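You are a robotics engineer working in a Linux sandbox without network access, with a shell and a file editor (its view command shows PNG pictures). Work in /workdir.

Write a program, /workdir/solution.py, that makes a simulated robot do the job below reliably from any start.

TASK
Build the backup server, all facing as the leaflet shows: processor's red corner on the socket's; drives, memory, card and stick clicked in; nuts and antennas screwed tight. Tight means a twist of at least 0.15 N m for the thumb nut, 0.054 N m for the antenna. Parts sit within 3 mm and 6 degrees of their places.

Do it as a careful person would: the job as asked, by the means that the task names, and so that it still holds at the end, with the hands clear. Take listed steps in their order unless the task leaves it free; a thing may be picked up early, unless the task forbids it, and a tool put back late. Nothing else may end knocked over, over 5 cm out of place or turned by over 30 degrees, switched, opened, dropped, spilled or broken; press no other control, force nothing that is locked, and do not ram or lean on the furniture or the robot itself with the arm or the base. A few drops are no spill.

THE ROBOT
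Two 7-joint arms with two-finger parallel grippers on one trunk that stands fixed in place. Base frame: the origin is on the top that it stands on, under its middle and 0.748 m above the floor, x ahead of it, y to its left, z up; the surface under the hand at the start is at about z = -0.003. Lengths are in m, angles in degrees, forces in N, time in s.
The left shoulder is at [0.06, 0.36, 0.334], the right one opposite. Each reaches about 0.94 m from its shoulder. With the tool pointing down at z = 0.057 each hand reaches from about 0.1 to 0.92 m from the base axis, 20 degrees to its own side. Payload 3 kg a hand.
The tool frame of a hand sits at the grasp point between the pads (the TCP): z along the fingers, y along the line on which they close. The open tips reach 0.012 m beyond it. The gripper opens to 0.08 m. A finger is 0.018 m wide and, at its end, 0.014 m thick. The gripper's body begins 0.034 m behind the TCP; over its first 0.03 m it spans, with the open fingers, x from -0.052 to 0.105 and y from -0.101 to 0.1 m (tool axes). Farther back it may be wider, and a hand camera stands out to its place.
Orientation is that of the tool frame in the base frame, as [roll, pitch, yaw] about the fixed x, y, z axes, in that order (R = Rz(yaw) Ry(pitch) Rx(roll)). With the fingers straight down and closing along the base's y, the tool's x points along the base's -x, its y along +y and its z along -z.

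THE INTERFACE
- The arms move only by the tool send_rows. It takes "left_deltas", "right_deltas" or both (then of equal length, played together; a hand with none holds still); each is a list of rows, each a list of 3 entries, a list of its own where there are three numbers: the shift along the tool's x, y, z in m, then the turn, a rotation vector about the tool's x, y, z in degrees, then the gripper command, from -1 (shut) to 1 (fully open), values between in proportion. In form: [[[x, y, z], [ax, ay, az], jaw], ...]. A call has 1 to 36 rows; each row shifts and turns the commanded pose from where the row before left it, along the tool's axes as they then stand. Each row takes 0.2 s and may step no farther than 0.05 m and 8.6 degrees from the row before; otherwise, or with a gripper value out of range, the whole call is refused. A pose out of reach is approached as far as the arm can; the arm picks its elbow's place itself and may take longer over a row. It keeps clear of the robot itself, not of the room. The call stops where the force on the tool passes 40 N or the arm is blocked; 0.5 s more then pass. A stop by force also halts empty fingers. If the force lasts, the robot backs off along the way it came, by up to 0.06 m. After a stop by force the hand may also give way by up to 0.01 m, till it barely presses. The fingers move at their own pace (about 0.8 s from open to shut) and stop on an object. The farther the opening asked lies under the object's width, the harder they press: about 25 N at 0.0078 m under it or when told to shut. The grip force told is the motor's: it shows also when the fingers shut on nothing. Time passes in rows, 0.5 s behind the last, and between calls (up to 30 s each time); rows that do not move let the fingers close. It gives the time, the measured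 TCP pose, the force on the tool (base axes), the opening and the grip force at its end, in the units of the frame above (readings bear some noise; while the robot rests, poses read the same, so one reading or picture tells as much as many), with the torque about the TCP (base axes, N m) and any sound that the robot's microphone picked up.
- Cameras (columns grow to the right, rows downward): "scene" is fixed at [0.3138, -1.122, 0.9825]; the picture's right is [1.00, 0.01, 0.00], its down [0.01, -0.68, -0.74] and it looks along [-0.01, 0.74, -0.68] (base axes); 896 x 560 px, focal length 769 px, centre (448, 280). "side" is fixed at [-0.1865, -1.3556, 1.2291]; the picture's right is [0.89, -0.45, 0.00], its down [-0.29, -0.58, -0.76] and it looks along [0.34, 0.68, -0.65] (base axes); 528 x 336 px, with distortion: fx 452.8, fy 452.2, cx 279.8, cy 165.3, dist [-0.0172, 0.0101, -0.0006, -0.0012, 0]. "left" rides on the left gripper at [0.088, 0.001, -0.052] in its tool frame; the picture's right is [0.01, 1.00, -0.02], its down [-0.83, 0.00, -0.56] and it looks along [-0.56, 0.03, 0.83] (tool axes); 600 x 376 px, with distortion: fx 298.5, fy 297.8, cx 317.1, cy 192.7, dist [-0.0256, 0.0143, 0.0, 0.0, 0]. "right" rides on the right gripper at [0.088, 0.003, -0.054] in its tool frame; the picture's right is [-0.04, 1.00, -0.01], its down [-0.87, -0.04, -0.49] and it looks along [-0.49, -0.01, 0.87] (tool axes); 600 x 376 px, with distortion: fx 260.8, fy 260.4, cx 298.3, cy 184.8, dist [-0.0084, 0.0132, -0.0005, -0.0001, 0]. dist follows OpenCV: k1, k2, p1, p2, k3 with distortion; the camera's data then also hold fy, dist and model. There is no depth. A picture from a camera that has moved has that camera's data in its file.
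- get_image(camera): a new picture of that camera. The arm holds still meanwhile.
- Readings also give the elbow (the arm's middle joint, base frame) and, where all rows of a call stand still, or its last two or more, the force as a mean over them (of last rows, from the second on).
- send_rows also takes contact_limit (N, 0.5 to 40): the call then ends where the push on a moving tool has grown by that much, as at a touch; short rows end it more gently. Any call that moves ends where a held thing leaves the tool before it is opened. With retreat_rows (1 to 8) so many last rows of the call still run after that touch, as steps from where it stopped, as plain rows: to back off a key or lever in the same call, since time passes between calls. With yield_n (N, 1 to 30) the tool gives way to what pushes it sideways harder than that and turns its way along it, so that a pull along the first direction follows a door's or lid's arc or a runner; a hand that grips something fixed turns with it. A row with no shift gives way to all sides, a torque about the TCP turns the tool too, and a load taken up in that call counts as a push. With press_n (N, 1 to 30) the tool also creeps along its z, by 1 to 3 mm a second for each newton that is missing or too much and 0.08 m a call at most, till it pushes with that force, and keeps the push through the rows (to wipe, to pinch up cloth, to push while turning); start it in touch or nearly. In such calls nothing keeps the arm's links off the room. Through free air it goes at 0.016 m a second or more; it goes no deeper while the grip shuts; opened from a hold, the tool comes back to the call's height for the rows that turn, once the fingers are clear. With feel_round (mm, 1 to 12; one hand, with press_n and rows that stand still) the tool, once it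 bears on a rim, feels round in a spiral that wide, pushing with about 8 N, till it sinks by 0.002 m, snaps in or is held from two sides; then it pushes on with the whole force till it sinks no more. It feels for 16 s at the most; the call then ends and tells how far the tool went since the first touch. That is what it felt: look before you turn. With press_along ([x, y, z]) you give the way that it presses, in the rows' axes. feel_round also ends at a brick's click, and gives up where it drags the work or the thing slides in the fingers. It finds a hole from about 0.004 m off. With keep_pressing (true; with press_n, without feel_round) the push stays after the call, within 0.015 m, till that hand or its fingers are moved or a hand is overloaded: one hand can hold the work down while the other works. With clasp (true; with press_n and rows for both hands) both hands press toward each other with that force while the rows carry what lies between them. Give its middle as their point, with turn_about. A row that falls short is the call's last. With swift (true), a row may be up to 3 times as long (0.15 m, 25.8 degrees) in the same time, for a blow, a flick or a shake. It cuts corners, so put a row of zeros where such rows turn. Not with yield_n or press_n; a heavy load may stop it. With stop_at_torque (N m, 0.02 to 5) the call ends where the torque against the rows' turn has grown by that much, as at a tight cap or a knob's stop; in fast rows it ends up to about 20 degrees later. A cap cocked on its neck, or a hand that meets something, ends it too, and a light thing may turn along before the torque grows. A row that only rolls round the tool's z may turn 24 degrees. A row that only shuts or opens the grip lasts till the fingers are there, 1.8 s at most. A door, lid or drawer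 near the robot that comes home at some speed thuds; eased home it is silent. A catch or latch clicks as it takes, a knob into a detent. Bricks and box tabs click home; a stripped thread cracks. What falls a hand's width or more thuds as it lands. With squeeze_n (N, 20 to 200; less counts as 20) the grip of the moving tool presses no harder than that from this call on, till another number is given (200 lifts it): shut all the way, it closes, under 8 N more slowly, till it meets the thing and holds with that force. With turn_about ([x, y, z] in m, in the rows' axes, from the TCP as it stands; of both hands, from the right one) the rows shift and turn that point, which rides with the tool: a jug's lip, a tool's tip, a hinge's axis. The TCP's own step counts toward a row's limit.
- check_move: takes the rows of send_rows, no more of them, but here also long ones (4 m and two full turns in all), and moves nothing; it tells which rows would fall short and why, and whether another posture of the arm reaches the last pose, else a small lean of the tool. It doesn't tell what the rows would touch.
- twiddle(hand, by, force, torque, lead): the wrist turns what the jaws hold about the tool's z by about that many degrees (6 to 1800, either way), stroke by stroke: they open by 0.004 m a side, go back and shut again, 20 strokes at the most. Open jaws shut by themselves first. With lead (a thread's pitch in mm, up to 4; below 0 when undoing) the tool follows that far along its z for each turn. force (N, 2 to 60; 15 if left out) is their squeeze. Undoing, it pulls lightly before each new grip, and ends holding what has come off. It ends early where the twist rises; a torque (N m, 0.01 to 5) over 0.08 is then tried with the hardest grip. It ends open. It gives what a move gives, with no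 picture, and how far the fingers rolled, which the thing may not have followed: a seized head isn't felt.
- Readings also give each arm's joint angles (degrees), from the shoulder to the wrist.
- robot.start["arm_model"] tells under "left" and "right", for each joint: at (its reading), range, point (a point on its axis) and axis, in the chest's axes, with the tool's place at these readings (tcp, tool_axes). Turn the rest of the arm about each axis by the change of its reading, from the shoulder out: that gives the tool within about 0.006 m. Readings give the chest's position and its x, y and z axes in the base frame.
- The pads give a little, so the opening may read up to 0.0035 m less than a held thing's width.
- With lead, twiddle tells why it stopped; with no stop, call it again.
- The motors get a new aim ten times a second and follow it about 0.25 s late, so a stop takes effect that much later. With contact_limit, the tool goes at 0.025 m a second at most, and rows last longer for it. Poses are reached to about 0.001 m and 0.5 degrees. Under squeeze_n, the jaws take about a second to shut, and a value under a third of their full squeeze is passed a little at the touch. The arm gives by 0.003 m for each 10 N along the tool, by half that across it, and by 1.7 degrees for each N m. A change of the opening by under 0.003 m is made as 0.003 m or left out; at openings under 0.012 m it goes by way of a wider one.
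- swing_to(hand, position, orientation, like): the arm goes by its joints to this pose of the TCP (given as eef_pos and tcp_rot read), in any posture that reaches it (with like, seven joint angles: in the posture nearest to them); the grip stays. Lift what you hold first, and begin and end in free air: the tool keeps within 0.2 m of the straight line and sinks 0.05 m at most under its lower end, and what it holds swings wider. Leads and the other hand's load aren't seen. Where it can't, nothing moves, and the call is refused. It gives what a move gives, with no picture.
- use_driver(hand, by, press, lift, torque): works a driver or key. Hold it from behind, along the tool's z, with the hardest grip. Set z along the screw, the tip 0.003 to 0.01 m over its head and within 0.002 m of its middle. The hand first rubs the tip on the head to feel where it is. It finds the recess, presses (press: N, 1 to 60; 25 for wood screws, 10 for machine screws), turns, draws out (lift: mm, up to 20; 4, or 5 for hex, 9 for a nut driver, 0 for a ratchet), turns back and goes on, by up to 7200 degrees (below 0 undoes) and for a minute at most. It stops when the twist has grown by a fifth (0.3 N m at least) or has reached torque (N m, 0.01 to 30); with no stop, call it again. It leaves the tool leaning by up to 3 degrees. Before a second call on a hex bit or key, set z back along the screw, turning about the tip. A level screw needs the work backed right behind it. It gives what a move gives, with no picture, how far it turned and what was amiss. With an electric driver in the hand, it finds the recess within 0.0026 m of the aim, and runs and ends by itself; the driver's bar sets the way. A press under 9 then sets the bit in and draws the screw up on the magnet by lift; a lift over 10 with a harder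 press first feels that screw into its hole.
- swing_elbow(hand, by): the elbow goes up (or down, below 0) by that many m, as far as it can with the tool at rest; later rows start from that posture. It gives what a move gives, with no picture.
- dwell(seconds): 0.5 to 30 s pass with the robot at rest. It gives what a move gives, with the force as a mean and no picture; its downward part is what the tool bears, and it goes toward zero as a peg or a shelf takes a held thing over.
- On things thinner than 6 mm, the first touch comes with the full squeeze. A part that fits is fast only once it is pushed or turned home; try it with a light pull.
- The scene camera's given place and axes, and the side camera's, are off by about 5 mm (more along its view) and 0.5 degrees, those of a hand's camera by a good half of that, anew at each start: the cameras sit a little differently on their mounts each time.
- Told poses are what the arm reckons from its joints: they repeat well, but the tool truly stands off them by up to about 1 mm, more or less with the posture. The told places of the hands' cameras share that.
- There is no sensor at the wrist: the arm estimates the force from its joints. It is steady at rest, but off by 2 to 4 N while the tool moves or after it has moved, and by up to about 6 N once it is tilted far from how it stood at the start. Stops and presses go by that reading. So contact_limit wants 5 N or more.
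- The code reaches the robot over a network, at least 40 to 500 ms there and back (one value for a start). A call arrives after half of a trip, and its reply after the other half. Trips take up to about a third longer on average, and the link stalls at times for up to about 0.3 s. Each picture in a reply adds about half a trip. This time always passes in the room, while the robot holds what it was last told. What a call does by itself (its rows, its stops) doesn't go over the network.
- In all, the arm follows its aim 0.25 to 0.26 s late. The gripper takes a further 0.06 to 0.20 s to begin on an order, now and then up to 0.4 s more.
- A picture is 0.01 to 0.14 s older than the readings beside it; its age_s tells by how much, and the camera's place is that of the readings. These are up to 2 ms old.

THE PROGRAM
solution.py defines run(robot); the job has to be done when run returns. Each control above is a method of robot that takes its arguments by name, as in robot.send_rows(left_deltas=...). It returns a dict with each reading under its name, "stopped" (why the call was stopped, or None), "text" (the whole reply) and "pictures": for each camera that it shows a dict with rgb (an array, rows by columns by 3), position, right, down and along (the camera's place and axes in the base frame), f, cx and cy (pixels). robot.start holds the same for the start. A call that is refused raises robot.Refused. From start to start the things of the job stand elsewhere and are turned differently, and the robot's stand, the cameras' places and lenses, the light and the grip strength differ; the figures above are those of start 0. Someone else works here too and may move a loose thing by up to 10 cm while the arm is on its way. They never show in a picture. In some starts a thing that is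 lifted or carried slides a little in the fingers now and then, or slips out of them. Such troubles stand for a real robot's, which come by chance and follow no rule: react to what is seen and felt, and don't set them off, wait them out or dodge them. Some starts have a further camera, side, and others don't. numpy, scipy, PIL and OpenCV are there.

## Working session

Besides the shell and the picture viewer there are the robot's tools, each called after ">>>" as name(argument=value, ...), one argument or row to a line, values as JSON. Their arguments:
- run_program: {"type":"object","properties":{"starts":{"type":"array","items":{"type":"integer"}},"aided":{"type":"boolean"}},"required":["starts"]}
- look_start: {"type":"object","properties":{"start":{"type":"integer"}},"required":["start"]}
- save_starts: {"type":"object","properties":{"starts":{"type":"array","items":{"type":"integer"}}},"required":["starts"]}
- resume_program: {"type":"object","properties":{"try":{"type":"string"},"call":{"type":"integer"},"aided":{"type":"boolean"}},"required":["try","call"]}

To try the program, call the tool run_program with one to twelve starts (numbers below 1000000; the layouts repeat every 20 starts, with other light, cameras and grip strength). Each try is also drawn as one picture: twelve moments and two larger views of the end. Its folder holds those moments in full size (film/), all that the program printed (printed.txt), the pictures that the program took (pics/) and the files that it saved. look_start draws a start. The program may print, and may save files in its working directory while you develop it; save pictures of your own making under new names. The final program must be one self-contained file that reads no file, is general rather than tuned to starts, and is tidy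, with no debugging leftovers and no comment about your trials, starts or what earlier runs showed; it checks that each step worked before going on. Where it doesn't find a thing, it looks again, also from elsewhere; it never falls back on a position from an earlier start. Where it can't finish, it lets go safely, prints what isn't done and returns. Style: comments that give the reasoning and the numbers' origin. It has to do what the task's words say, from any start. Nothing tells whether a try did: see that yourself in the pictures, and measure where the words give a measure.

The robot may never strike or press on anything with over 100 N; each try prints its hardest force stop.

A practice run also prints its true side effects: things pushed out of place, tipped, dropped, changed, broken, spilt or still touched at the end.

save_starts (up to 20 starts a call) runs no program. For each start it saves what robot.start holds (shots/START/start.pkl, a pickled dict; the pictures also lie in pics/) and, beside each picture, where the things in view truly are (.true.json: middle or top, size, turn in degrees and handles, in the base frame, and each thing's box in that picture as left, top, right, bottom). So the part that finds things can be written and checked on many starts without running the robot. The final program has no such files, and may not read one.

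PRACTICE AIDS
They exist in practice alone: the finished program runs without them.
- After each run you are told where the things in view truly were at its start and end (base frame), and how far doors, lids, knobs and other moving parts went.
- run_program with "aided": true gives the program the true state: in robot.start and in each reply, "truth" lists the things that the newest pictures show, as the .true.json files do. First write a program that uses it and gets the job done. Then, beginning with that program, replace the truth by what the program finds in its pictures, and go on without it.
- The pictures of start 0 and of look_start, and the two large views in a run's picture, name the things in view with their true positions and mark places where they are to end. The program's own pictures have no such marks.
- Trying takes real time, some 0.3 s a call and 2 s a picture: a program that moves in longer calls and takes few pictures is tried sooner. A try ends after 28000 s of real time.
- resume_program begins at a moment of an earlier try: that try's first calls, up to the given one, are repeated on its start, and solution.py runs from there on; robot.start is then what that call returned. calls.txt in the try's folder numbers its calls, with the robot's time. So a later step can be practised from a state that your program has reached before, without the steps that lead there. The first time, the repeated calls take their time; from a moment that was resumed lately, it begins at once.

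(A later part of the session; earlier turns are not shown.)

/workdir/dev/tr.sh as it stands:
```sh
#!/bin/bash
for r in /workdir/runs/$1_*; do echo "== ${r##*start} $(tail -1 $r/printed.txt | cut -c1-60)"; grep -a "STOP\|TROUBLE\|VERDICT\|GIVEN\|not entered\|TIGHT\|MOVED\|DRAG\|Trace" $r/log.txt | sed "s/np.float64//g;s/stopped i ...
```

>>> run_program(
  starts=[202,206,189,190,211,196,218,179,184,185],
  aided=true,
)

```text
start 202: the program ran to its end; ended at 443 s after 274 calls; force stops 0; side effects: none; picture: runs/042_start202/film.png
truly, at the start (base frame, m): backup server middle [0.259, 0.06, 0.037], turned 0.0 degrees; coin cell middle [0.286, 0.266, 0.015], turned 3.0 degrees; processor middle [0.336, 0.231, 0.017], turned 1.0 degrees; heat sink middle [0.398, 0.361, 0.019], turned -89.0 degrees; cooling fan middle [0.484, 0.362, 0.012], turned -89.0 degrees; hard drive middle [0.237, -0.266, 0.054], turned -2.0 degrees; hard drive middle [0.285, -0.267, 0.054], turned -2.0 degrees; hard drive middle [0.333, -0.269, 0.054], turned -2.0 degrees; hard drive middle [0.381, -0.271, 0.054], turned -2.0 degrees; memory module middle [0.284, 0.374, 0.021], turned 87.0 degrees; memory module middle [0.329, 0.365, 0.021], turned 90.0 degrees; network card middle [0.236, -0.386, 0.029], turned 178.0 degrees; boot stick middle [0.321, -0.385, 0.031], turned 72.0 degrees; thumb nut middle [0.41, 0.219, 0.014], turned -160.0 degrees; antenna middle [0.428, -0.282, 0.054], turned 101.0 degrees; thumb nut middle [0.475, 0.151, 0.006], turned -122.0 degrees
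truly, at the end (base frame, m): backup server middle [0.259, 0.059, 0.037], turned 1.0 degrees; coin cell middle [0.286, 0.266, 0.015], turned 3.0 degrees; processor middle [0.336, 0.231, 0.017], turned 1.0 degrees; heat sink middle [0.398, 0.361, 0.019], turned -89.0 degrees; cooling fan middle [0.484, 0.362, 0.012], turned -89.0 degrees; hard drive middle [0.372, 0.056, 0.068], turned 1.0 degrees; hard drive middle [0.285, -0.267, 0.054], turned -2.0 degrees; hard drive middle [0.333, -0.269, 0.054], turned -2.0 degrees; hard drive middle [0.381, -0.271, 0.054], turned -2.0 degrees; memory module middle [0.179, 0.11, 0.034], turned 0.0 degrees; memory module middle [0.179, 0.082, 0.034], turned 0.0 degrees; network card middle [0.248, 0.098, 0.042], turned 0.0 degrees; boot stick middle [0.32, -0.385, 0.031], turned 71.0 degrees; thumb nut middle [0.41, 0.219, 0.014], turned -160.0 degrees; antenna middle [0.428, -0.283, 0.054], turned 101.0 degrees; thumb nut middle [0.475, 0.151, 0.006], turned -122.0 degrees
Not done: cooling fan, heat sink, hard drive, hard drive, hard drive, hard drive, boot stick, antenna, antenna, processor, thumb nut, thumb nut, coin cell

start 206: the program ran to its end; ended at 447 s after 298 calls; force stops 0; side effects: none; picture: runs/042_start206/film.png
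truly, at the start (base frame, m): backup server middle [0.297, 0.071, 0.04], turned 152.0 degrees; coin cell middle [0.235, 0.314, 0.017], turned -14.0 degrees; processor middle [0.31, 0.268, 0.018], turned -11.0 degrees; heat sink middle [0.391, 0.401, 0.021], turned -95.0 degrees; cooling fan middle [0.483, 0.393, 0.012], turned -95.0 degrees; hard drive middle [0.22, -0.206, 0.058], turned -2.0 degrees; hard drive middle [0.254, -0.209, 0.058], turned -5.0 degrees; hard drive middle [0.288, -0.21, 0.058], turned -6.0 degrees; hard drive middle [0.378, -0.204, 0.058], turned -6.0 degrees; memory module middle [0.259, 0.419, 0.023], turned 85.0 degrees; memory module middle [0.291, 0.418, 0.023], turned 87.0 degrees; network card middle [0.194, -0.332, 0.031], turned 175.0 degrees; boot stick middle [0.25, -0.336, 0.033], turned 82.0 degrees; thumb nut middle [0.35, 0.224, 0.015], turned -136.0 degrees; antenna middle [0.431, -0.235, 0.058], turned -85.0 degrees; thumb nut middle [0.44, 0.226, 0.015], turned 21.0 degrees
truly, at the end (base frame, m): backup server middle [0.297, 0.071, 0.04], turned 152.0 degrees; coin cell middle [0.235, 0.314, 0.017], turned -14.0 degrees; processor middle [0.31, 0.268, 0.018], turned -11.0 degrees; heat sink middle [0.391, 0.402, 0.021], turned -95.0 degrees; cooling fan middle [0.483, 0.393, 0.012], turned -95.0 degrees; hard drive middle [0.191, 0.131, 0.071], turned 152.0 degrees; hard drive middle [0.217, 0.117, 0.071], turned 152.0 degrees; hard drive middle [0.288, -0.209, 0.058], turned -6.0 degrees; hard drive middle [0.378, -0.204, 0.058], turned -6.0 degrees; memory module middle [0.346, -0.018, 0.037], turned -28.0 degrees; memory module middle [0.361, 0.01, 0.036], turned -27.0 degrees; network card middle [0.287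, 0.03, 0.045], turned 153.0 degrees; boot stick middle [0.25, -0.336, 0.033], turned 82.0 degrees; thumb nut middle [0.35, 0.225, 0.015], turned -136.0 degrees; antenna middle [0.432, -0.235, 0.058], turned -85.0 degrees; thumb nut middle [0.44, 0.226, 0.015], turned 21.0 degrees
Not done: cooling fan, heat sink, hard drive, hard drive, hard drive, hard drive, boot stick, antenna, antenna, processor, thumb nut, thumb nut, coin cell

start 189: the program ran to its end; ended at 767 s after 457 calls; force stops 0; side effects: none; picture: runs/042_start189/film.png
truly, at the start (base frame, m): backup server middle [0.26, 0.057, 0.036], turned 13.0 degrees; coin cell middle [0.265, 0.309, 0.013], turned -7.0 degrees; processor middle [0.332, 0.26, 0.015], turned -179.0 degrees; heat sink middle [0.41, 0.391, 0.017], turned -97.0 degrees; cooling fan middle [0.502, 0.38, 0.009], turned -97.0 degrees; hard drive middle [0.207, -0.196, 0.055], turned -6.0 degrees; hard drive middle [0.244, -0.19, 0.055], turned -7.0 degrees; hard drive middle [0.331, -0.209, 0.055], turned -8.0 degrees; hard drive middle [0.362, -0.213, 0.055], turned -6.0 degrees; memory module middle [0.283, 0.391, 0.019], turned 84.0 degrees; memory module middle [0.347, 0.396, 0.019], turned 99.0 degrees; network card middle [0.196, -0.324, 0.028], turned 174.0 degrees; boot stick middle [0.245, -0.321, 0.03], turned 99.0 degrees; thumb nut middle [0.454, 0.243, 0.011], turned -92.0 degrees; antenna middle [0.419, -0.246, 0.055], turned 29.0 degrees; thumb nut middle [0.483, 0.197, 0.011], turned -178.0 degrees
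truly, at the end (base frame, m): backup server middle [0.26, 0.056, 0.036], turned 13.0 degrees; coin cell middle [0.265, 0.309, 0.013], turned -7.0 degrees; processor middle [0.332, 0.26, 0.015], turned -179.0 degrees; heat sink middle [0.41, 0.391, 0.017], turned -97.0 degrees; cooling fan middle [0.502, 0.38, 0.009], turned -97.0 degrees; hard drive middle [0.208, -0.195, 0.055], turned -6.0 degrees; hard drive middle [0.245, -0.19, 0.055], turned -7.0 degrees; hard drive middle [0.331, -0.208, 0.055], turned -8.0 degrees; hard drive middle [0.362, -0.213, 0.055], turned -6.0 degrees; memory module middle [0.163, 0.091, 0.034], turned 13.0 degrees; memory module middle [0.171, 0.061, 0.034], turned -167.0 degrees; network card middle [0.239, 0.094, 0.041], turned 13.0 degrees; boot stick middle [0.245, -0.32, 0.03], turned 99.0 degrees; thumb nut middle [0.454, 0.243, 0.011], turned -92.0 degrees; antenna middle [0.419, -0.246, 0.055], turned 29.0 degrees; thumb nut middle [0.483, 0.197, 0.011], turned -178.0 degrees
Not done: cooling fan, heat sink, hard drive, hard drive, hard drive, hard drive, boot stick, antenna, antenna, processor, thumb nut, thumb nut, coin cell

start 190: the program ran to its end; ended at 784 s after 456 calls; force stops 0; side effects: none; picture: runs/042_start190/film.png
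truly, at the start (base frame, m): backup server middle [0.291, -0.074, 0.041], turned -31.0 degrees; processor middle [0.329, 0.177, 0.019], turned 162.0 degrees; heat sink middle [0.407, 0.311, 0.021], turned -94.0 degrees; cooling fan middle [0.501, 0.306, 0.013], turned -94.0 degrees; hard drive middle [0.213, -0.31, 0.059], turned 0.0 degrees; hard drive middle [0.285, -0.302, 0.059], turned -4.0 degrees; hard drive middle [0.316, -0.301, 0.059], turned -4.0 degrees; hard drive middle [0.389, -0.309, 0.059], turned -4.0 degrees; memory module middle [0.285, 0.324, 0.023], turned 80.0 degrees; memory module middle [0.333, 0.31, 0.023], turned 82.0 degrees; network card middle [0.228, -0.429, 0.032], turned 176.0 degrees; boot stick middle [0.278, -0.445, 0.034], turned -100.0 degrees; thumb nut middle [0.411, 0.149, 0.015], turned 119.0 degrees; antenna middle [0.445, -0.336, 0.059], turned -77.0 degrees; thumb nut middle [0.511, 0.155, 0.015], turned 83.0 degrees; antenna middle [0.461, -0.418, 0.059], turned 176.0 degrees
truly, at the end (base frame, m): backup server middle [0.291, -0.075, 0.041], turned -31.0 degrees; processor middle [0.329, 0.177, 0.019], turned 162.0 degrees; heat sink middle [0.407, 0.312, 0.021], turned -94.0 degrees; cooling fan middle [0.501, 0.306, 0.013], turned -94.0 degrees; hard drive middle [0.213, -0.309, 0.059], turned 0.0 degrees; hard drive middle [0.284, -0.301, 0.059], turned -4.0 degrees; hard drive middle [0.315, -0.301, 0.059], turned -4.0 degrees; hard drive middle [0.389, -0.308, 0.059], turned -4.0 degrees; memory module middle [0.246, 0.018, 0.038], turned -31.0 degrees; memory module middle [0.23, -0.009, 0.037], turned -30.0 degrees; network card middle [0.303, -0.033, 0.046], turned -32.0 degrees; boot stick middle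 [0.276, -0.444, 0.034], turned -100.0 degrees; thumb nut middle [0.411, 0.149, 0.015], turned 119.0 degrees; antenna middle [0.444, -0.336, 0.059], turned -77.0 degrees; thumb nut middle [0.511, 0.155, 0.015], turned 83.0 degrees; antenna middle [0.46, -0.418, 0.059], turned 176.0 degrees
Not done: cooling fan, heat sink, hard drive, hard drive, hard drive, hard drive, boot stick, antenna, antenna, processor, thumb nut, thumb nut, coin cell

start 211: the program ran to its end; ended at 503 s after 310 calls; force stops 0; side effects: none; picture: runs/042_start211/film.png
truly, at the start (base frame, m): backup server middle [0.279, -0.097, 0.033], turned -26.0 degrees; processor middle [0.221, 0.136, 0.014], turned -163.0 degrees; heat sink middle [0.262, 0.269, 0.016], turned -80.0 degrees; cooling fan middle [0.345, 0.283, 0.008], turned -80.0 degrees; hard drive middle [0.203, -0.362, 0.049], turned 3.0 degrees; hard drive middle [0.244, -0.362, 0.049], turned 7.0 degrees; hard drive middle [0.317, -0.35, 0.049], turned 6.0 degrees; hard drive middle [0.384, -0.341, 0.049], turned 10.0 degrees; memory module middle [0.119, 0.245, 0.018], turned 88.0 degrees; memory module middle [0.198, 0.261, 0.018], turned 103.0 degrees; network card middle [0.24, -0.476, 0.025], turned -174.0 degrees; boot stick middle [0.314, -0.457, 0.027], turned -84.0 degrees; thumb nut middle [0.28, 0.148, 0.01], turned -75.0 degrees; antenna middle [0.418, -0.359, 0.049], turned 155.0 degrees; thumb nut middle [0.291, 0.109, 0.01], turned 148.0 degrees; antenna middle [0.443, -0.431, 0.049], turned -174.0 degrees
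truly, at the end (base frame, m): backup server middle [0.278, -0.096, 0.033], turned -25.0 degrees; processor middle [0.221, 0.136, 0.014], turned -163.0 degrees; heat sink middle [0.262, 0.269, 0.016], turned -80.0 degrees; cooling fan middle [0.345, 0.283, 0.008], turned -80.0 degrees; hard drive middle [0.204, -0.363, 0.049], turned 3.0 degrees; hard drive middle [0.244, -0.362, 0.049], turned 7.0 degrees; hard drive middle [0.318, -0.35, 0.049], turned 6.0 degrees; hard drive middle [0.385, -0.341, 0.049], turned 10.0 degrees; memory module middle [0.229, -0.018, 0.03], turned 155.0 degrees; memory module middle [0.217, -0.043, 0.03], turned 155.0 degrees; network card middle [0.285, -0.059, 0.037], turned -25.0 degrees; boot stick middle [0.315, -0.457, 0.027], turned -83.0 degrees; thumb nut middle [0.28, 0.148, 0.01], turned -75.0 degrees; antenna middle [0.418, -0.359, 0.049], turned 155.0 degrees; thumb nut middle [0.291, 0.109, 0.01], turned 148.0 degrees; antenna middle [0.444, -0.431, 0.049], turned -174.0 degrees
Not done: cooling fan, heat sink, hard drive, hard drive, hard drive, hard drive, boot stick, antenna, antenna, processor, thumb nut, thumb nut, coin cell

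start 196: the program ran to its end; ended at 393 s after 240 calls; force stops 0; side effects: none; picture: runs/042_start196/film.png
truly, at the start (base frame, m): backup server middle [0.268, -0.037, 0.03], turned -11.0 degrees; coin cell middle [0.286, 0.222, 0.009], turned -173.0 degrees; processor middle [0.325, 0.184, 0.01], turned -5.0 degrees; heat sink middle [0.398, 0.308, 0.012], turned -95.0 degrees; cooling fan middle [0.483, 0.301, 0.005], turned -95.0 degrees; hard drive middle [0.224, -0.301, 0.047], turned -5.0 degrees; hard drive middle [0.272, -0.304, 0.047], turned -5.0 degrees; hard drive middle [0.301, -0.299, 0.047], turned -7.0 degrees; hard drive middle [0.352, -0.293, 0.047], turned -2.0 degrees; memory module middle [0.258, 0.333, 0.014], turned 72.0 degrees; memory module middle [0.343, 0.312, 0.014], turned 82.0 degrees; network card middle [0.218, -0.42, 0.022], turned 175.0 degrees; boot stick middle [0.305, -0.421, 0.024], turned 90.0 degrees; thumb nut middle [0.39, 0.147, 0.007], turned -104.0 degrees; antenna middle [0.415, -0.329, 0.047], turned -77.0 degrees; thumb nut middle [0.501, 0.172, 0.007], turned 66.0 degrees
truly, at the end (base frame, m): backup server middle [0.268, -0.037, 0.03], turned -11.0 degrees; coin cell middle [0.286, 0.222, 0.009], turned -173.0 degrees; processor middle [0.325, 0.184, 0.01], turned -5.0 degrees; heat sink middle [0.398, 0.308, 0.012], turned -95.0 degrees; cooling fan middle [0.483, 0.301, 0.005], turned -95.0 degrees; hard drive middle [0.224, -0.301, 0.047], turned -4.0 degrees; hard drive middle [0.272, -0.305, 0.047], turned -4.0 degrees; hard drive middle [0.301, -0.299, 0.047], turned -7.0 degrees; hard drive middle [0.352, -0.294, 0.047], turned -2.0 degrees; memory module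 middle [0.201, 0.03, 0.027], turned -11.0 degrees; network card middle [0.267, 0.002, 0.035], turned -12.0 degrees; boot stick middle [0.305, -0.421, 0.024], turned 90.0 degrees; thumb nut middle [0.39, 0.147, 0.007], turned -104.0 degrees; antenna middle [0.415, -0.33, 0.047], turned -77.0 degrees; thumb nut middle [0.501, 0.172, 0.007], turned 66.0 degrees; antenna middle [0.431, -0.413, 0.047], turned 176.0 degrees
Not done: cooling fan, heat sink, hard drive, hard drive, hard drive, hard drive, boot stick, antenna, antenna, processor, thumb nut, thumb nut, coin cell

start 218: the program ran to its end; ended at 388 s after 250 calls; force stops 0; side effects: none; picture: runs/042_start218/film.png
truly, at the start (base frame, m): backup server middle [0.333, -0.064, 0.031], turned -178.0 degrees; coin cell middle [0.242, 0.204, 0.009], turned -5.0 degrees; processor middle [0.323, 0.163, 0.011], turned -161.0 degrees; heat sink middle [0.381, 0.297, 0.013], turned -90.0 degrees; cooling fan middle [0.469, 0.298, 0.005], turned -90.0 degrees; hard drive middle [0.243, -0.333, 0.048], turned 1.0 degrees; hard drive middle [0.308, -0.323, 0.048], turned 1.0 degrees; hard drive middle [0.357, -0.323, 0.048], turned 0.0 degrees; hard drive middle [0.383, -0.335, 0.048], turned -5.0 degrees; memory module middle [0.241, 0.277, 0.015], turned 96.0 degrees; memory module middle [0.294, 0.31, 0.015], turned 93.0 degrees; network card middle [0.263, -0.445, 0.023], turned -180.0 degrees; boot stick middle [0.344, -0.444, 0.025], turned 113.0 degrees; thumb nut middle [0.461, 0.156, 0.007], turned 138.0 degrees; antenna middle [0.476, -0.308, 0.048], turned -85.0 degrees; thumb nut middle [0.402, 0.11, 0.0], turned 59.0 degrees
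truly, at the end (base frame, m): backup server middle [0.333, -0.064, 0.031], turned -178.0 degrees; coin cell middle [0.242, 0.204, 0.009], turned -5.0 degrees; processor middle [0.323, 0.163, 0.011], turned -161.0 degrees; heat sink middle [0.381, 0.297, 0.013], turned -90.0 degrees; cooling fan middle [0.469, 0.298, 0.005], turned -90.0 degrees; hard drive middle [0.242, -0.333, 0.048], turned 1.0 degrees; hard drive middle [0.308, -0.323, 0.048], turned 1.0 degrees; hard drive middle [0.357, -0.323, 0.048], turned 0.0 degrees; hard drive middle [0.383, -0.335, 0.048], turned -5.0 degrees; memory module middle [0.417, -0.113, 0.029], turned 3.0 degrees; memory module middle [0.415, -0.084, 0.028], turned 3.0 degrees; network card middle [0.345, -0.102, 0.036], turned -178.0 degrees; boot stick middle [0.344, -0.444, 0.025], turned 113.0 degrees; thumb nut middle [0.462, 0.156, 0.007], turned 138.0 degrees; antenna middle [0.476, -0.308, 0.048], turned -85.0 degrees; thumb nut middle [0.402, 0.11, 0.0], turned 59.0 degrees
Not done: cooling fan, heat sink, hard drive, hard drive, hard drive, hard drive, boot stick, antenna, antenna, processor, thumb nut, thumb nut, coin cell

start 179: the program ran to its end; ended at 742 s after 456 calls; force stops 1, the hardest at 40 N; side effects: none; picture: runs/042_start179/film.png
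truly, at the start (base frame, m): backup server middle [0.312, -0.113, 0.035], turned -68.0 degrees; coin cell middle [0.243, 0.174, 0.013], turned -10.0 degrees; processor middle [0.324, 0.142, 0.015], turned 5.0 degrees; heat sink middle [0.386, 0.275, 0.017], turned -88.0 degrees; cooling fan middle [0.474, 0.279, 0.009], turned -88.0 degrees; hard drive middle [0.265, -0.356, 0.052], turned -5.0 degrees; hard drive middle [0.333, -0.347, 0.052], turned 2.0 degrees; hard drive middle [0.382, -0.345, 0.052], turned 2.0 degrees; hard drive middle [0.431, -0.343, 0.052], turned 2.0 degrees; memory module middle [0.246, 0.267, 0.019], turned 99.0 degrees; memory module middle [0.292, 0.26, 0.019], turned 93.0 degrees; network card middle [0.292, -0.471, 0.027], turned -178.0 degrees; boot stick middle [0.363, -0.45, 0.029], turned -97.0 degrees; thumb nut middle [0.544, 0.149, 0.005], turned -96.0 degrees; antenna middle [0.519, -0.329, 0.052], turned -63.0 degrees; thumb nut middle [0.498, 0.118, 0.011], turned 179.0 degrees
truly, at the end (base frame, m): backup server middle [0.312, -0.113, 0.035], turned -68.0 degrees; coin cell middle [0.243, 0.174, 0.013], turned -10.0 degrees; processor middle [0.324, 0.142, 0.015], turned 5.0 degrees; heat sink middle [0.386, 0.275, 0.017], turned -88.0 degrees; cooling fan middle [0.474, 0.279, 0.009], turned -88.0 degrees; hard drive middle [0.265, -0.355, 0.052], turned -5.0 degrees; hard drive middle [0.333, -0.347, 0.052], turned 2.0 degrees; hard drive middle [0.381, -0.345, 0.052], turned 2.0 degrees; hard drive middle [0.43, -0.343, 0.052], turned 2.0 degrees; memory module middle [0.331, -0.018, 0.032], turned -68.0 degrees; memory module middle [0.303, -0.029, 0.032], turned -68.0 degrees; network card middle [0.345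, -0.089, 0.04], turned -68.0 degrees; boot stick middle [0.363, -0.449, 0.029], turned -97.0 degrees; thumb nut middle [0.544, 0.149, 0.005], turned -96.0 degrees; antenna middle [0.519, -0.329, 0.052], turned -63.0 degrees; thumb nut middle [0.498, 0.118, 0.011], turned 179.0 degrees
Not done: cooling fan, heat sink, hard drive, hard drive, hard drive, hard drive, boot stick, antenna, antenna, processor, thumb nut, thumb nut, coin cell

start 184: the program ran to its end; ended at 430 s after 253 calls; force stops 0; side effects: none; picture: runs/042_start184/film.png
truly, at the start (base frame, m): backup server middle [0.305, -0.003, 0.037], turned -120.0 degrees; processor middle [0.295, 0.237, 0.018], turned 8.0 degrees; heat sink middle [0.353, 0.362, 0.02], turned -89.0 degrees; cooling fan middle [0.437, 0.363, 0.013], turned -89.0 degrees; hard drive middle [0.243, -0.258, 0.054], turned 0.0 degrees; hard drive middle [0.289, -0.258, 0.054], turned 0.0 degrees; hard drive middle [0.319, -0.263, 0.054], turned -3.0 degrees; hard drive middle [0.361, -0.263, 0.054], turned 14.0 degrees; memory module middle [0.243, 0.353, 0.022], turned 85.0 degrees; memory module middle [0.302, 0.366, 0.022], turned 98.0 degrees; network card middle [0.247, -0.374, 0.029], turned -180.0 degrees; boot stick middle [0.32, -0.383, 0.031], turned 80.0 degrees; thumb nut middle [0.342, 0.243, 0.015], turned 17.0 degrees; antenna middle [0.448, -0.286, 0.054], turned -17.0 degrees; thumb nut middle [0.451, 0.231, 0.015], turned -147.0 degrees; antenna middle [0.453, -0.35, 0.054], turned -180.0 degrees
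truly, at the end (base frame, m): backup server middle [0.305, -0.003, 0.037], turned -120.0 degrees; coin cell middle [0.234, 0.271, 0.017], turned -179.0 degrees; processor middle [0.295, 0.237, 0.018], turned 8.0 degrees; heat sink middle [0.353, 0.362, 0.02], turned -89.0 degrees; cooling fan middle [0.437, 0.363, 0.013], turned -89.0 degrees; hard drive middle [0.243, -0.258, 0.054], turned 0.0 degrees; hard drive middle [0.289, -0.258, 0.054], turned 0.0 degrees; hard drive middle [0.319, -0.263, 0.054], turned -3.0 degrees; hard drive middle [0.361, -0.263, 0.054], turned 14.0 degrees; memory module middle [0.387, 0.038, 0.035], turned 60.0 degrees; memory module middle [0.363, 0.052, 0.034], turned 60.0 degrees; network card middle [0.342, -0.014, 0.042], turned -121.0 degrees; boot stick middle [0.319, -0.383, 0.031], turned 80.0 degrees; thumb nut middle [0.342, 0.243, 0.015], turned 17.0 degrees; antenna middle [0.448, -0.286, 0.054], turned -17.0 degrees; thumb nut middle [0.451, 0.231, 0.015], turned -147.0 degrees
Not done: cooling fan, heat sink, hard drive, hard drive, hard drive, hard drive, boot stick, antenna, antenna, processor, thumb nut, thumb nut, coin cell

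start 185: the program ran to its end; ended at 439 s after 292 calls; force stops 0; side effects: none; picture: runs/042_start185/film.png
truly, at the start (base frame, m): backup server middle [0.335, -0.01, 0.028], turned 175.0 degrees; coin cell middle [0.266, 0.206, 0.007], turned -15.0 degrees; processor middle [0.307, 0.156, 0.009], turned -165.0 degrees; heat sink middle [0.385, 0.274, 0.011], turned -97.0 degrees; cooling fan middle [0.468, 0.265, 0.003], turned -97.0 degrees; hard drive middle [0.217, -0.336, 0.044], turned -4.0 degrees; hard drive middle [0.263, -0.339, 0.044], turned -4.0 degrees; hard drive middle [0.309, -0.342, 0.044], turned -4.0 degrees; hard drive middle [0.356, -0.345, 0.044], turned -4.0 degrees; memory module middle [0.25, 0.308, 0.013], turned 83.0 degrees; memory module middle [0.296, 0.299, 0.013], turned 91.0 degrees; network card middle [0.212, -0.452, 0.02], turned 176.0 degrees; boot stick middle [0.295, -0.439, 0.022], turned 76.0 degrees; thumb nut middle [0.362, 0.142, 0.005], turned 144.0 degrees; antenna middle [0.446, -0.35, 0.044], turned 127.0 degrees; thumb nut middle [0.385, 0.109, 0.005], turned -51.0 degrees
truly, at the end (base frame, m): backup server middle [0.335, -0.009, 0.028], turned 175.0 degrees; coin cell middle [0.266, 0.206, 0.007], turned -15.0 degrees; processor middle [0.307, 0.156, 0.009], turned -165.0 degrees; heat sink middle [0.385, 0.274, 0.011], turned -97.0 degrees; cooling fan middle [0.468, 0.265, 0.003], turned -97.0 degrees; hard drive middle [0.217, -0.336, 0.044], turned -4.0 degrees; hard drive middle [0.263, -0.339, 0.044], turned -4.0 degrees; hard drive middle [0.31, -0.342, 0.044], turned -4.0 degrees; hard drive middle [0.356, -0.345, 0.044], turned -4.0 degrees; memory module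 middle [0.407, -0.067, 0.025], turned -5.0 degrees; memory module middle [0.41, -0.039, 0.025], turned -5.0 degrees; network card middle [0.341, -0.047, 0.033], turned 174.0 degrees; boot stick middle [0.295, -0.439, 0.022], turned 76.0 degrees; thumb nut middle [0.362, 0.142, 0.005], turned 144.0 degrees; antenna middle [0.446, -0.35, 0.044], turned 127.0 degrees; thumb nut middle [0.385, 0.109, 0.005], turned -51.0 degrees
Not done: cooling fan, heat sink, hard drive, hard drive, hard drive, hard drive, boot stick, antenna, antenna, processor, thumb nut, thumb nut, coin cell
```

```bash
cd /workdir && bash dev/tr.sh 042 2>&1 | cut -c1-200 | head -80; wc -l src/*; cat dev/build.sh
```

```text
== 179 Not done: cooling fan, heat sink, hard drive, hard drive, ha
196 not entered [-0. 0. -0.9] [-0. 1.7 0.4] [ 0. -0.3 0.6] [0.1 0.5 0.2] [ 0.2 -1.8 0.7] y1 t11
228 not entered [ 0.1 0.7 -1.1] [-0.4 2.5 0.6] [0.3 0.5 0.8] [0.5 0.4 0.6] [ 0.1 -1.9 0.1] y2 t8
276 not entered [-0.4 -0.7 -0.1] [-0.9 0.4 -0. ] [-0.1 -0.7 -0.3] [ 0.4 0.7 -0.4] [ 0.5 -2.3 3.7] y2 t12
282 TROUBLE it does not enter its seat
337 TROUBLE no hand gets it to its seat
379 STOP 5 (left hand): passed its limit at 40 N None [303. -29. 56.]
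== 184 Not done: cooling fan, heat sink, hard drive, hard drive, ha
== 185 Not done: cooling fan, heat sink, hard drive, hard drive, ha
145 not entered [ 0. -0.2 0.1] [ 0.1 -0. 0.1] [ 0.1 -0.1 0.4] [0.2 0.2 0.3] [ 0.1 1.1 -0.2] y-2 t6
== 189 Not done: cooling fan, heat sink, hard drive, hard drive, ha
143 not entered [-0.2 1.1 -0. ] [-0.1 0.8 -0.3] [ 0.1 -0.1 -0.4] [ 0.1 0.2 -0.3] [ 0.4 -0.1 0.5] y2 t6
175 not entered [-0.1 1. 0.2] [-0.2 0.9 -0.2] [-0.3 0.5 0. ] [-0.1 0.2 0.1] [ 0.3 -1.5 0.6] y1 t2
223 not entered [ 0.2 0.6 -0.5] [0.4 0.9 0. ] [ 0.2 -0.8 0.1] [0.5 1. 0.2] [ 0.1 -1. 1.5] y2 t2
229 TROUBLE it does not enter its seat
253 TROUBLE the fingers did not close on it
273 MOVED memory module [ 1.4 9.9 -24.8] y-1 t90
291 TROUBLE it was moved
== 190 Not done: cooling fan, heat sink, hard drive, hard drive, ha
187 not entered [-0.5 -0.3 -0.8] [-0.5 2.2 0.7] [ 0. -0.2 0.2] [0.3 0.7 0.3] [-0.7 -0.8 0.9] y1 t10
219 not entered [-0.3 0.8 -0.9] [-0.2 1. -0.8] [-0.3 0.3 -0.9] [-0.3 0.4 -1.7] [-1.1 -0.9 -0. ] y0 t5
267 not entered [ 0.2 -0.2 -0.3] [ 0. 0.3 -0.4] [ 0.1 -1.1 -0.3] [ 0.4 0.8 -0.4] [-1.4 -1.3 1. ] y-2 t3
273 TROUBLE it does not enter its seat
287 MOVED memory module [ -0.1 16.1 -13.8] y-2 t90
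322 STOP 8 (left hand): the held thing left the tool; None [429. 42. 130.]
== 196 Not done: cooling fan, heat sink, hard drive, hard drive, ha
237 VERDICT [('network card', 0, [3.1, -0.2, 0.9], -1, 3)]
== 202 Not done: cooling fan, heat sink, hard drive, hard drive, ha
== 206 Not done: cooling fan, heat sink, hard drive, hard drive, ha
== 211 Not done: cooling fan, heat sink, hard drive, hard drive, ha
162 TROUBLE it is not home
== 218 Not done: cooling fan, heat sink, hard drive, hard drive, ha
     7 src/10_head.py
   212 src/20_geom.py
   153 src/30_models.py
   244 src/40_vision.py
   201 src/45_find.py
   142 src/46_fallen.py
   207 src/48_scene.py
   266 src/50_arm.py
   203 src/55_grip.py
   834 src/60_job.py
  2469 total
#!/bin/bash
cd /workdir/dev; cat ../src/*.py "$@" > ../solution.py; python3 -m py_compile ../solution.py
```

```bash
cd /workdir && cat src/10_head.py && grep -n '#dev' src/*.py | wc -l && grep -n '#dev' src/*.py | cut -c1-170
```

```text
import itertools
from dataclasses import dataclass, replace

import cv2
import numpy as np
from scipy.ndimage import gaussian_filter, maximum_filter
from scipy.spatial.transform import Rotation
55
src/45_find.py:197:    if kind.front: faced.note = [round(float(front_shown(kind, one, views, others)), 2) for one in turned] #dev
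src/48_scene.py:134:            body.note = contrast, score #dev
src/48_scene.py:152:                log('  found', kind.name, round(merit, 2), len(stages), part.body and (np.array(body.note), six(body.pose), true_error(part)), quiet=m
src/48_scene.py:178:        body.note = -1, score #dev
src/48_scene.py:192:            body.note = -2, score #dev
src/50_arm.py:74:        if self.reply['stopped'] and 'asked' not in self.reply['stopped'] or self.reply.get('heard') and 'snap' not in self.reply['heard']: log('  STOP',
src/50_arm.py:176:            log('  NO SWING', np.round(self.joints)) #dev
src/50_arm.py:184:            log('  elbow', np.round(self.joints), quiet=True) #dev
src/55_grip.py:142:            grip.note = round(cost), round(rooms[key], 1) #dev
src/60_job.py:68:        if best(tried)[1] < min(enough, 5): log('  TIGHT WAY', round(best(tried)[1], 1), round(enough, 1)) #dev
src/60_job.py:87:                before = np.round(arm.joints) #dev
src/60_job.py:91:                log('  untwist', more, before, np.round(arm.joints), quiet=abs(arm.joints[2]) < 50) #dev
src/60_job.py:104:        log('  no viewpoint') #dev
src/60_job.py:149:        log('server', six(scene.server.pose), scene.server.scale, len(around), 'leaflet', six(leaflet.pose)); dump_cal(self) #dev
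src/60_job.py:162:        dump_case(self, part, views, area) #dev
src/60_job.py:169:                log('  closer', round(merit, 2), place.round()) #dev
src/60_job.py:173:                dump_case(self, part, shown, area_round(place, kind.shape.radius + 50)) #dev
src/60_job.py:178:        log('  found', kind.name, round(merit, 2), body and (np.array(body.note), six(body.pose), true_error(part, body))) #dev
src/60_job.py:194:        if part.seat is not None: log('  SEAT') #dev
src/60_job.py:215:        log('  broadside', quiet=True) #dev
src/60_job.py:230:        log('  server', len(views), six(inverse(before.pose) @ server.pose), [round(f[1], 2) for f in fits], quiet=score > .42 and apart(before.pose, se
src/60_job.py:245:        log('  SERVER AGAIN', six(scene.server.pose), [round(f[1], 2) for f in fits]) #dev
src/60_job.py:259:        self.note = round(score, 2), enough, round(lean_of(body.pose)) #dev
src/60_job.py:280:        log('  located', len(views), six(inverse(before.pose) @ part.body.pose), *self.note, true_error(part), faced.note if part.kind.front else '', qu
src/60_job.py:284:            log('  MOVED', other.kind.name, true_error(other)) #dev
src/60_job.py:317:            log('  option', grip.note, grip.arm.name, 'w', round(grip.width), 'lean', round(180 - lean_of(grip.tool)), 'along', round(grip.hold[0, 3]), 
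src/60_job.py:329:                log('  pick', grip.note, grip.arm.name, 'w', round(grip.width), 'lean', round(180 - lean_of(grip.tool)), six(grip.hold)) #dev
src/60_job.py:337:        grip = next(filter(self.in_reach, grips), None) #dev
src/60_job.py:338:        log('  to table', grip and (grip.note, round(grip.width), round(grip.overlap), six(grip.hold))); return grip #dev
src/60_job.py:348:                log('  DRAG', way.round(), round(180 - lean_of(tool)), part.body.middle.round()) #dev
src/60_job.py:364:        log('  MAKE ROOM') #dev
src/60_job.py:406:        log('  width', round(arm.width, 1), round(grip.width, 1), arm.reply[arm.name + '_grasp_force'], arm.force, quiet=abs(arm.width - grip.width + 1)
src/60_job.py:442:        log('  pre', round(score, 2), true_error(part), quiet=score > .38 and true_error.size < 1.6) #dev
src/60_job.py:465:        log('  meeting', round(taker.width), six(taker.hold), six(pose)) #dev
src/60_job.py:473:            log('  offered', len(views), six(inverse(part.body.pose) @ body.pose), round(score, 2), true_error(part, body)) #dev
src/60_job.py:509:        log('  held', round(still, 2), round(score, 2), six(inverse(body.pose) @ slid.pose), true_error(grip.part), quiet=score < still + .12 and true_e
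src/60_job.py:546:        log('  sunk', round(height - reached, 1), quiet=height - reached > .5) #dev
src/60_job.py:560:        notes = [] #dev
src/60_job.py:563:            notes.append(np.r_[self.off_seat()[:2, 3], height - expected].round(1)) #dev
src/60_job.py:567:                log('  entered', len(notes), *notes[:-1][:3], notes[-1], quiet=len(notes) < 4) #dev
src/60_job.py:580:        log('  not entered', *notes[:4], true_error(grip.part, grip.part.body.at(grip.arm.pose @ inverse(grip.hold)))) #dev
src/60_job.py:594:        notes = [] #dev
src/60_job.py:600:            notes.append((round(height, 1), round(force[2]))) #dev
src/60_job.py:606:        log('  pushed', len(notes), *notes[:-1][-2:], notes[-1], force[:2], six(self.off_seat()), arm.heard, 'lean', round(180 - lean_of(upon)), quiet=l
src/60_job.py:620:        log('  stroke', round(first), angle, round(now), quiet=angle == 180) #dev
src/60_job.py:642:        show(self, 'run down') #dev
src/60_job.py:655:            show(self, 'twiddle') #dev
src/60_job.py:693:        log('  seated', off.round(1), round(angle, 1), round(score, 2), 'true', true_error(part, home), quiet=length(off) < 1.2 and angle < 2 and score 
src/60_job.py:715:            log('  open place', body.middle.round()) #dev
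src/60_job.py:792:                log('==', kind.name, part.body and part.body.middle.round(), '%ds' % REC.t) #dev
src/60_job.py:796:                log('  TROUBLE', str(trouble)[:80]) #dev
src/60_job.py:797:            except Exception: log(__import__('traceback').format_exc()[-700:]); why = 'CRASH'; break #dev
src/60_job.py:811:                try: self.fill(kind, place); continue #dev
src/60_job.py:812:                except Trouble as trouble: log('GIVEN UP', trouble); self.leave_off(); continue #dev
src/60_job.py:826:    robot = start_log(robot) #dev
```

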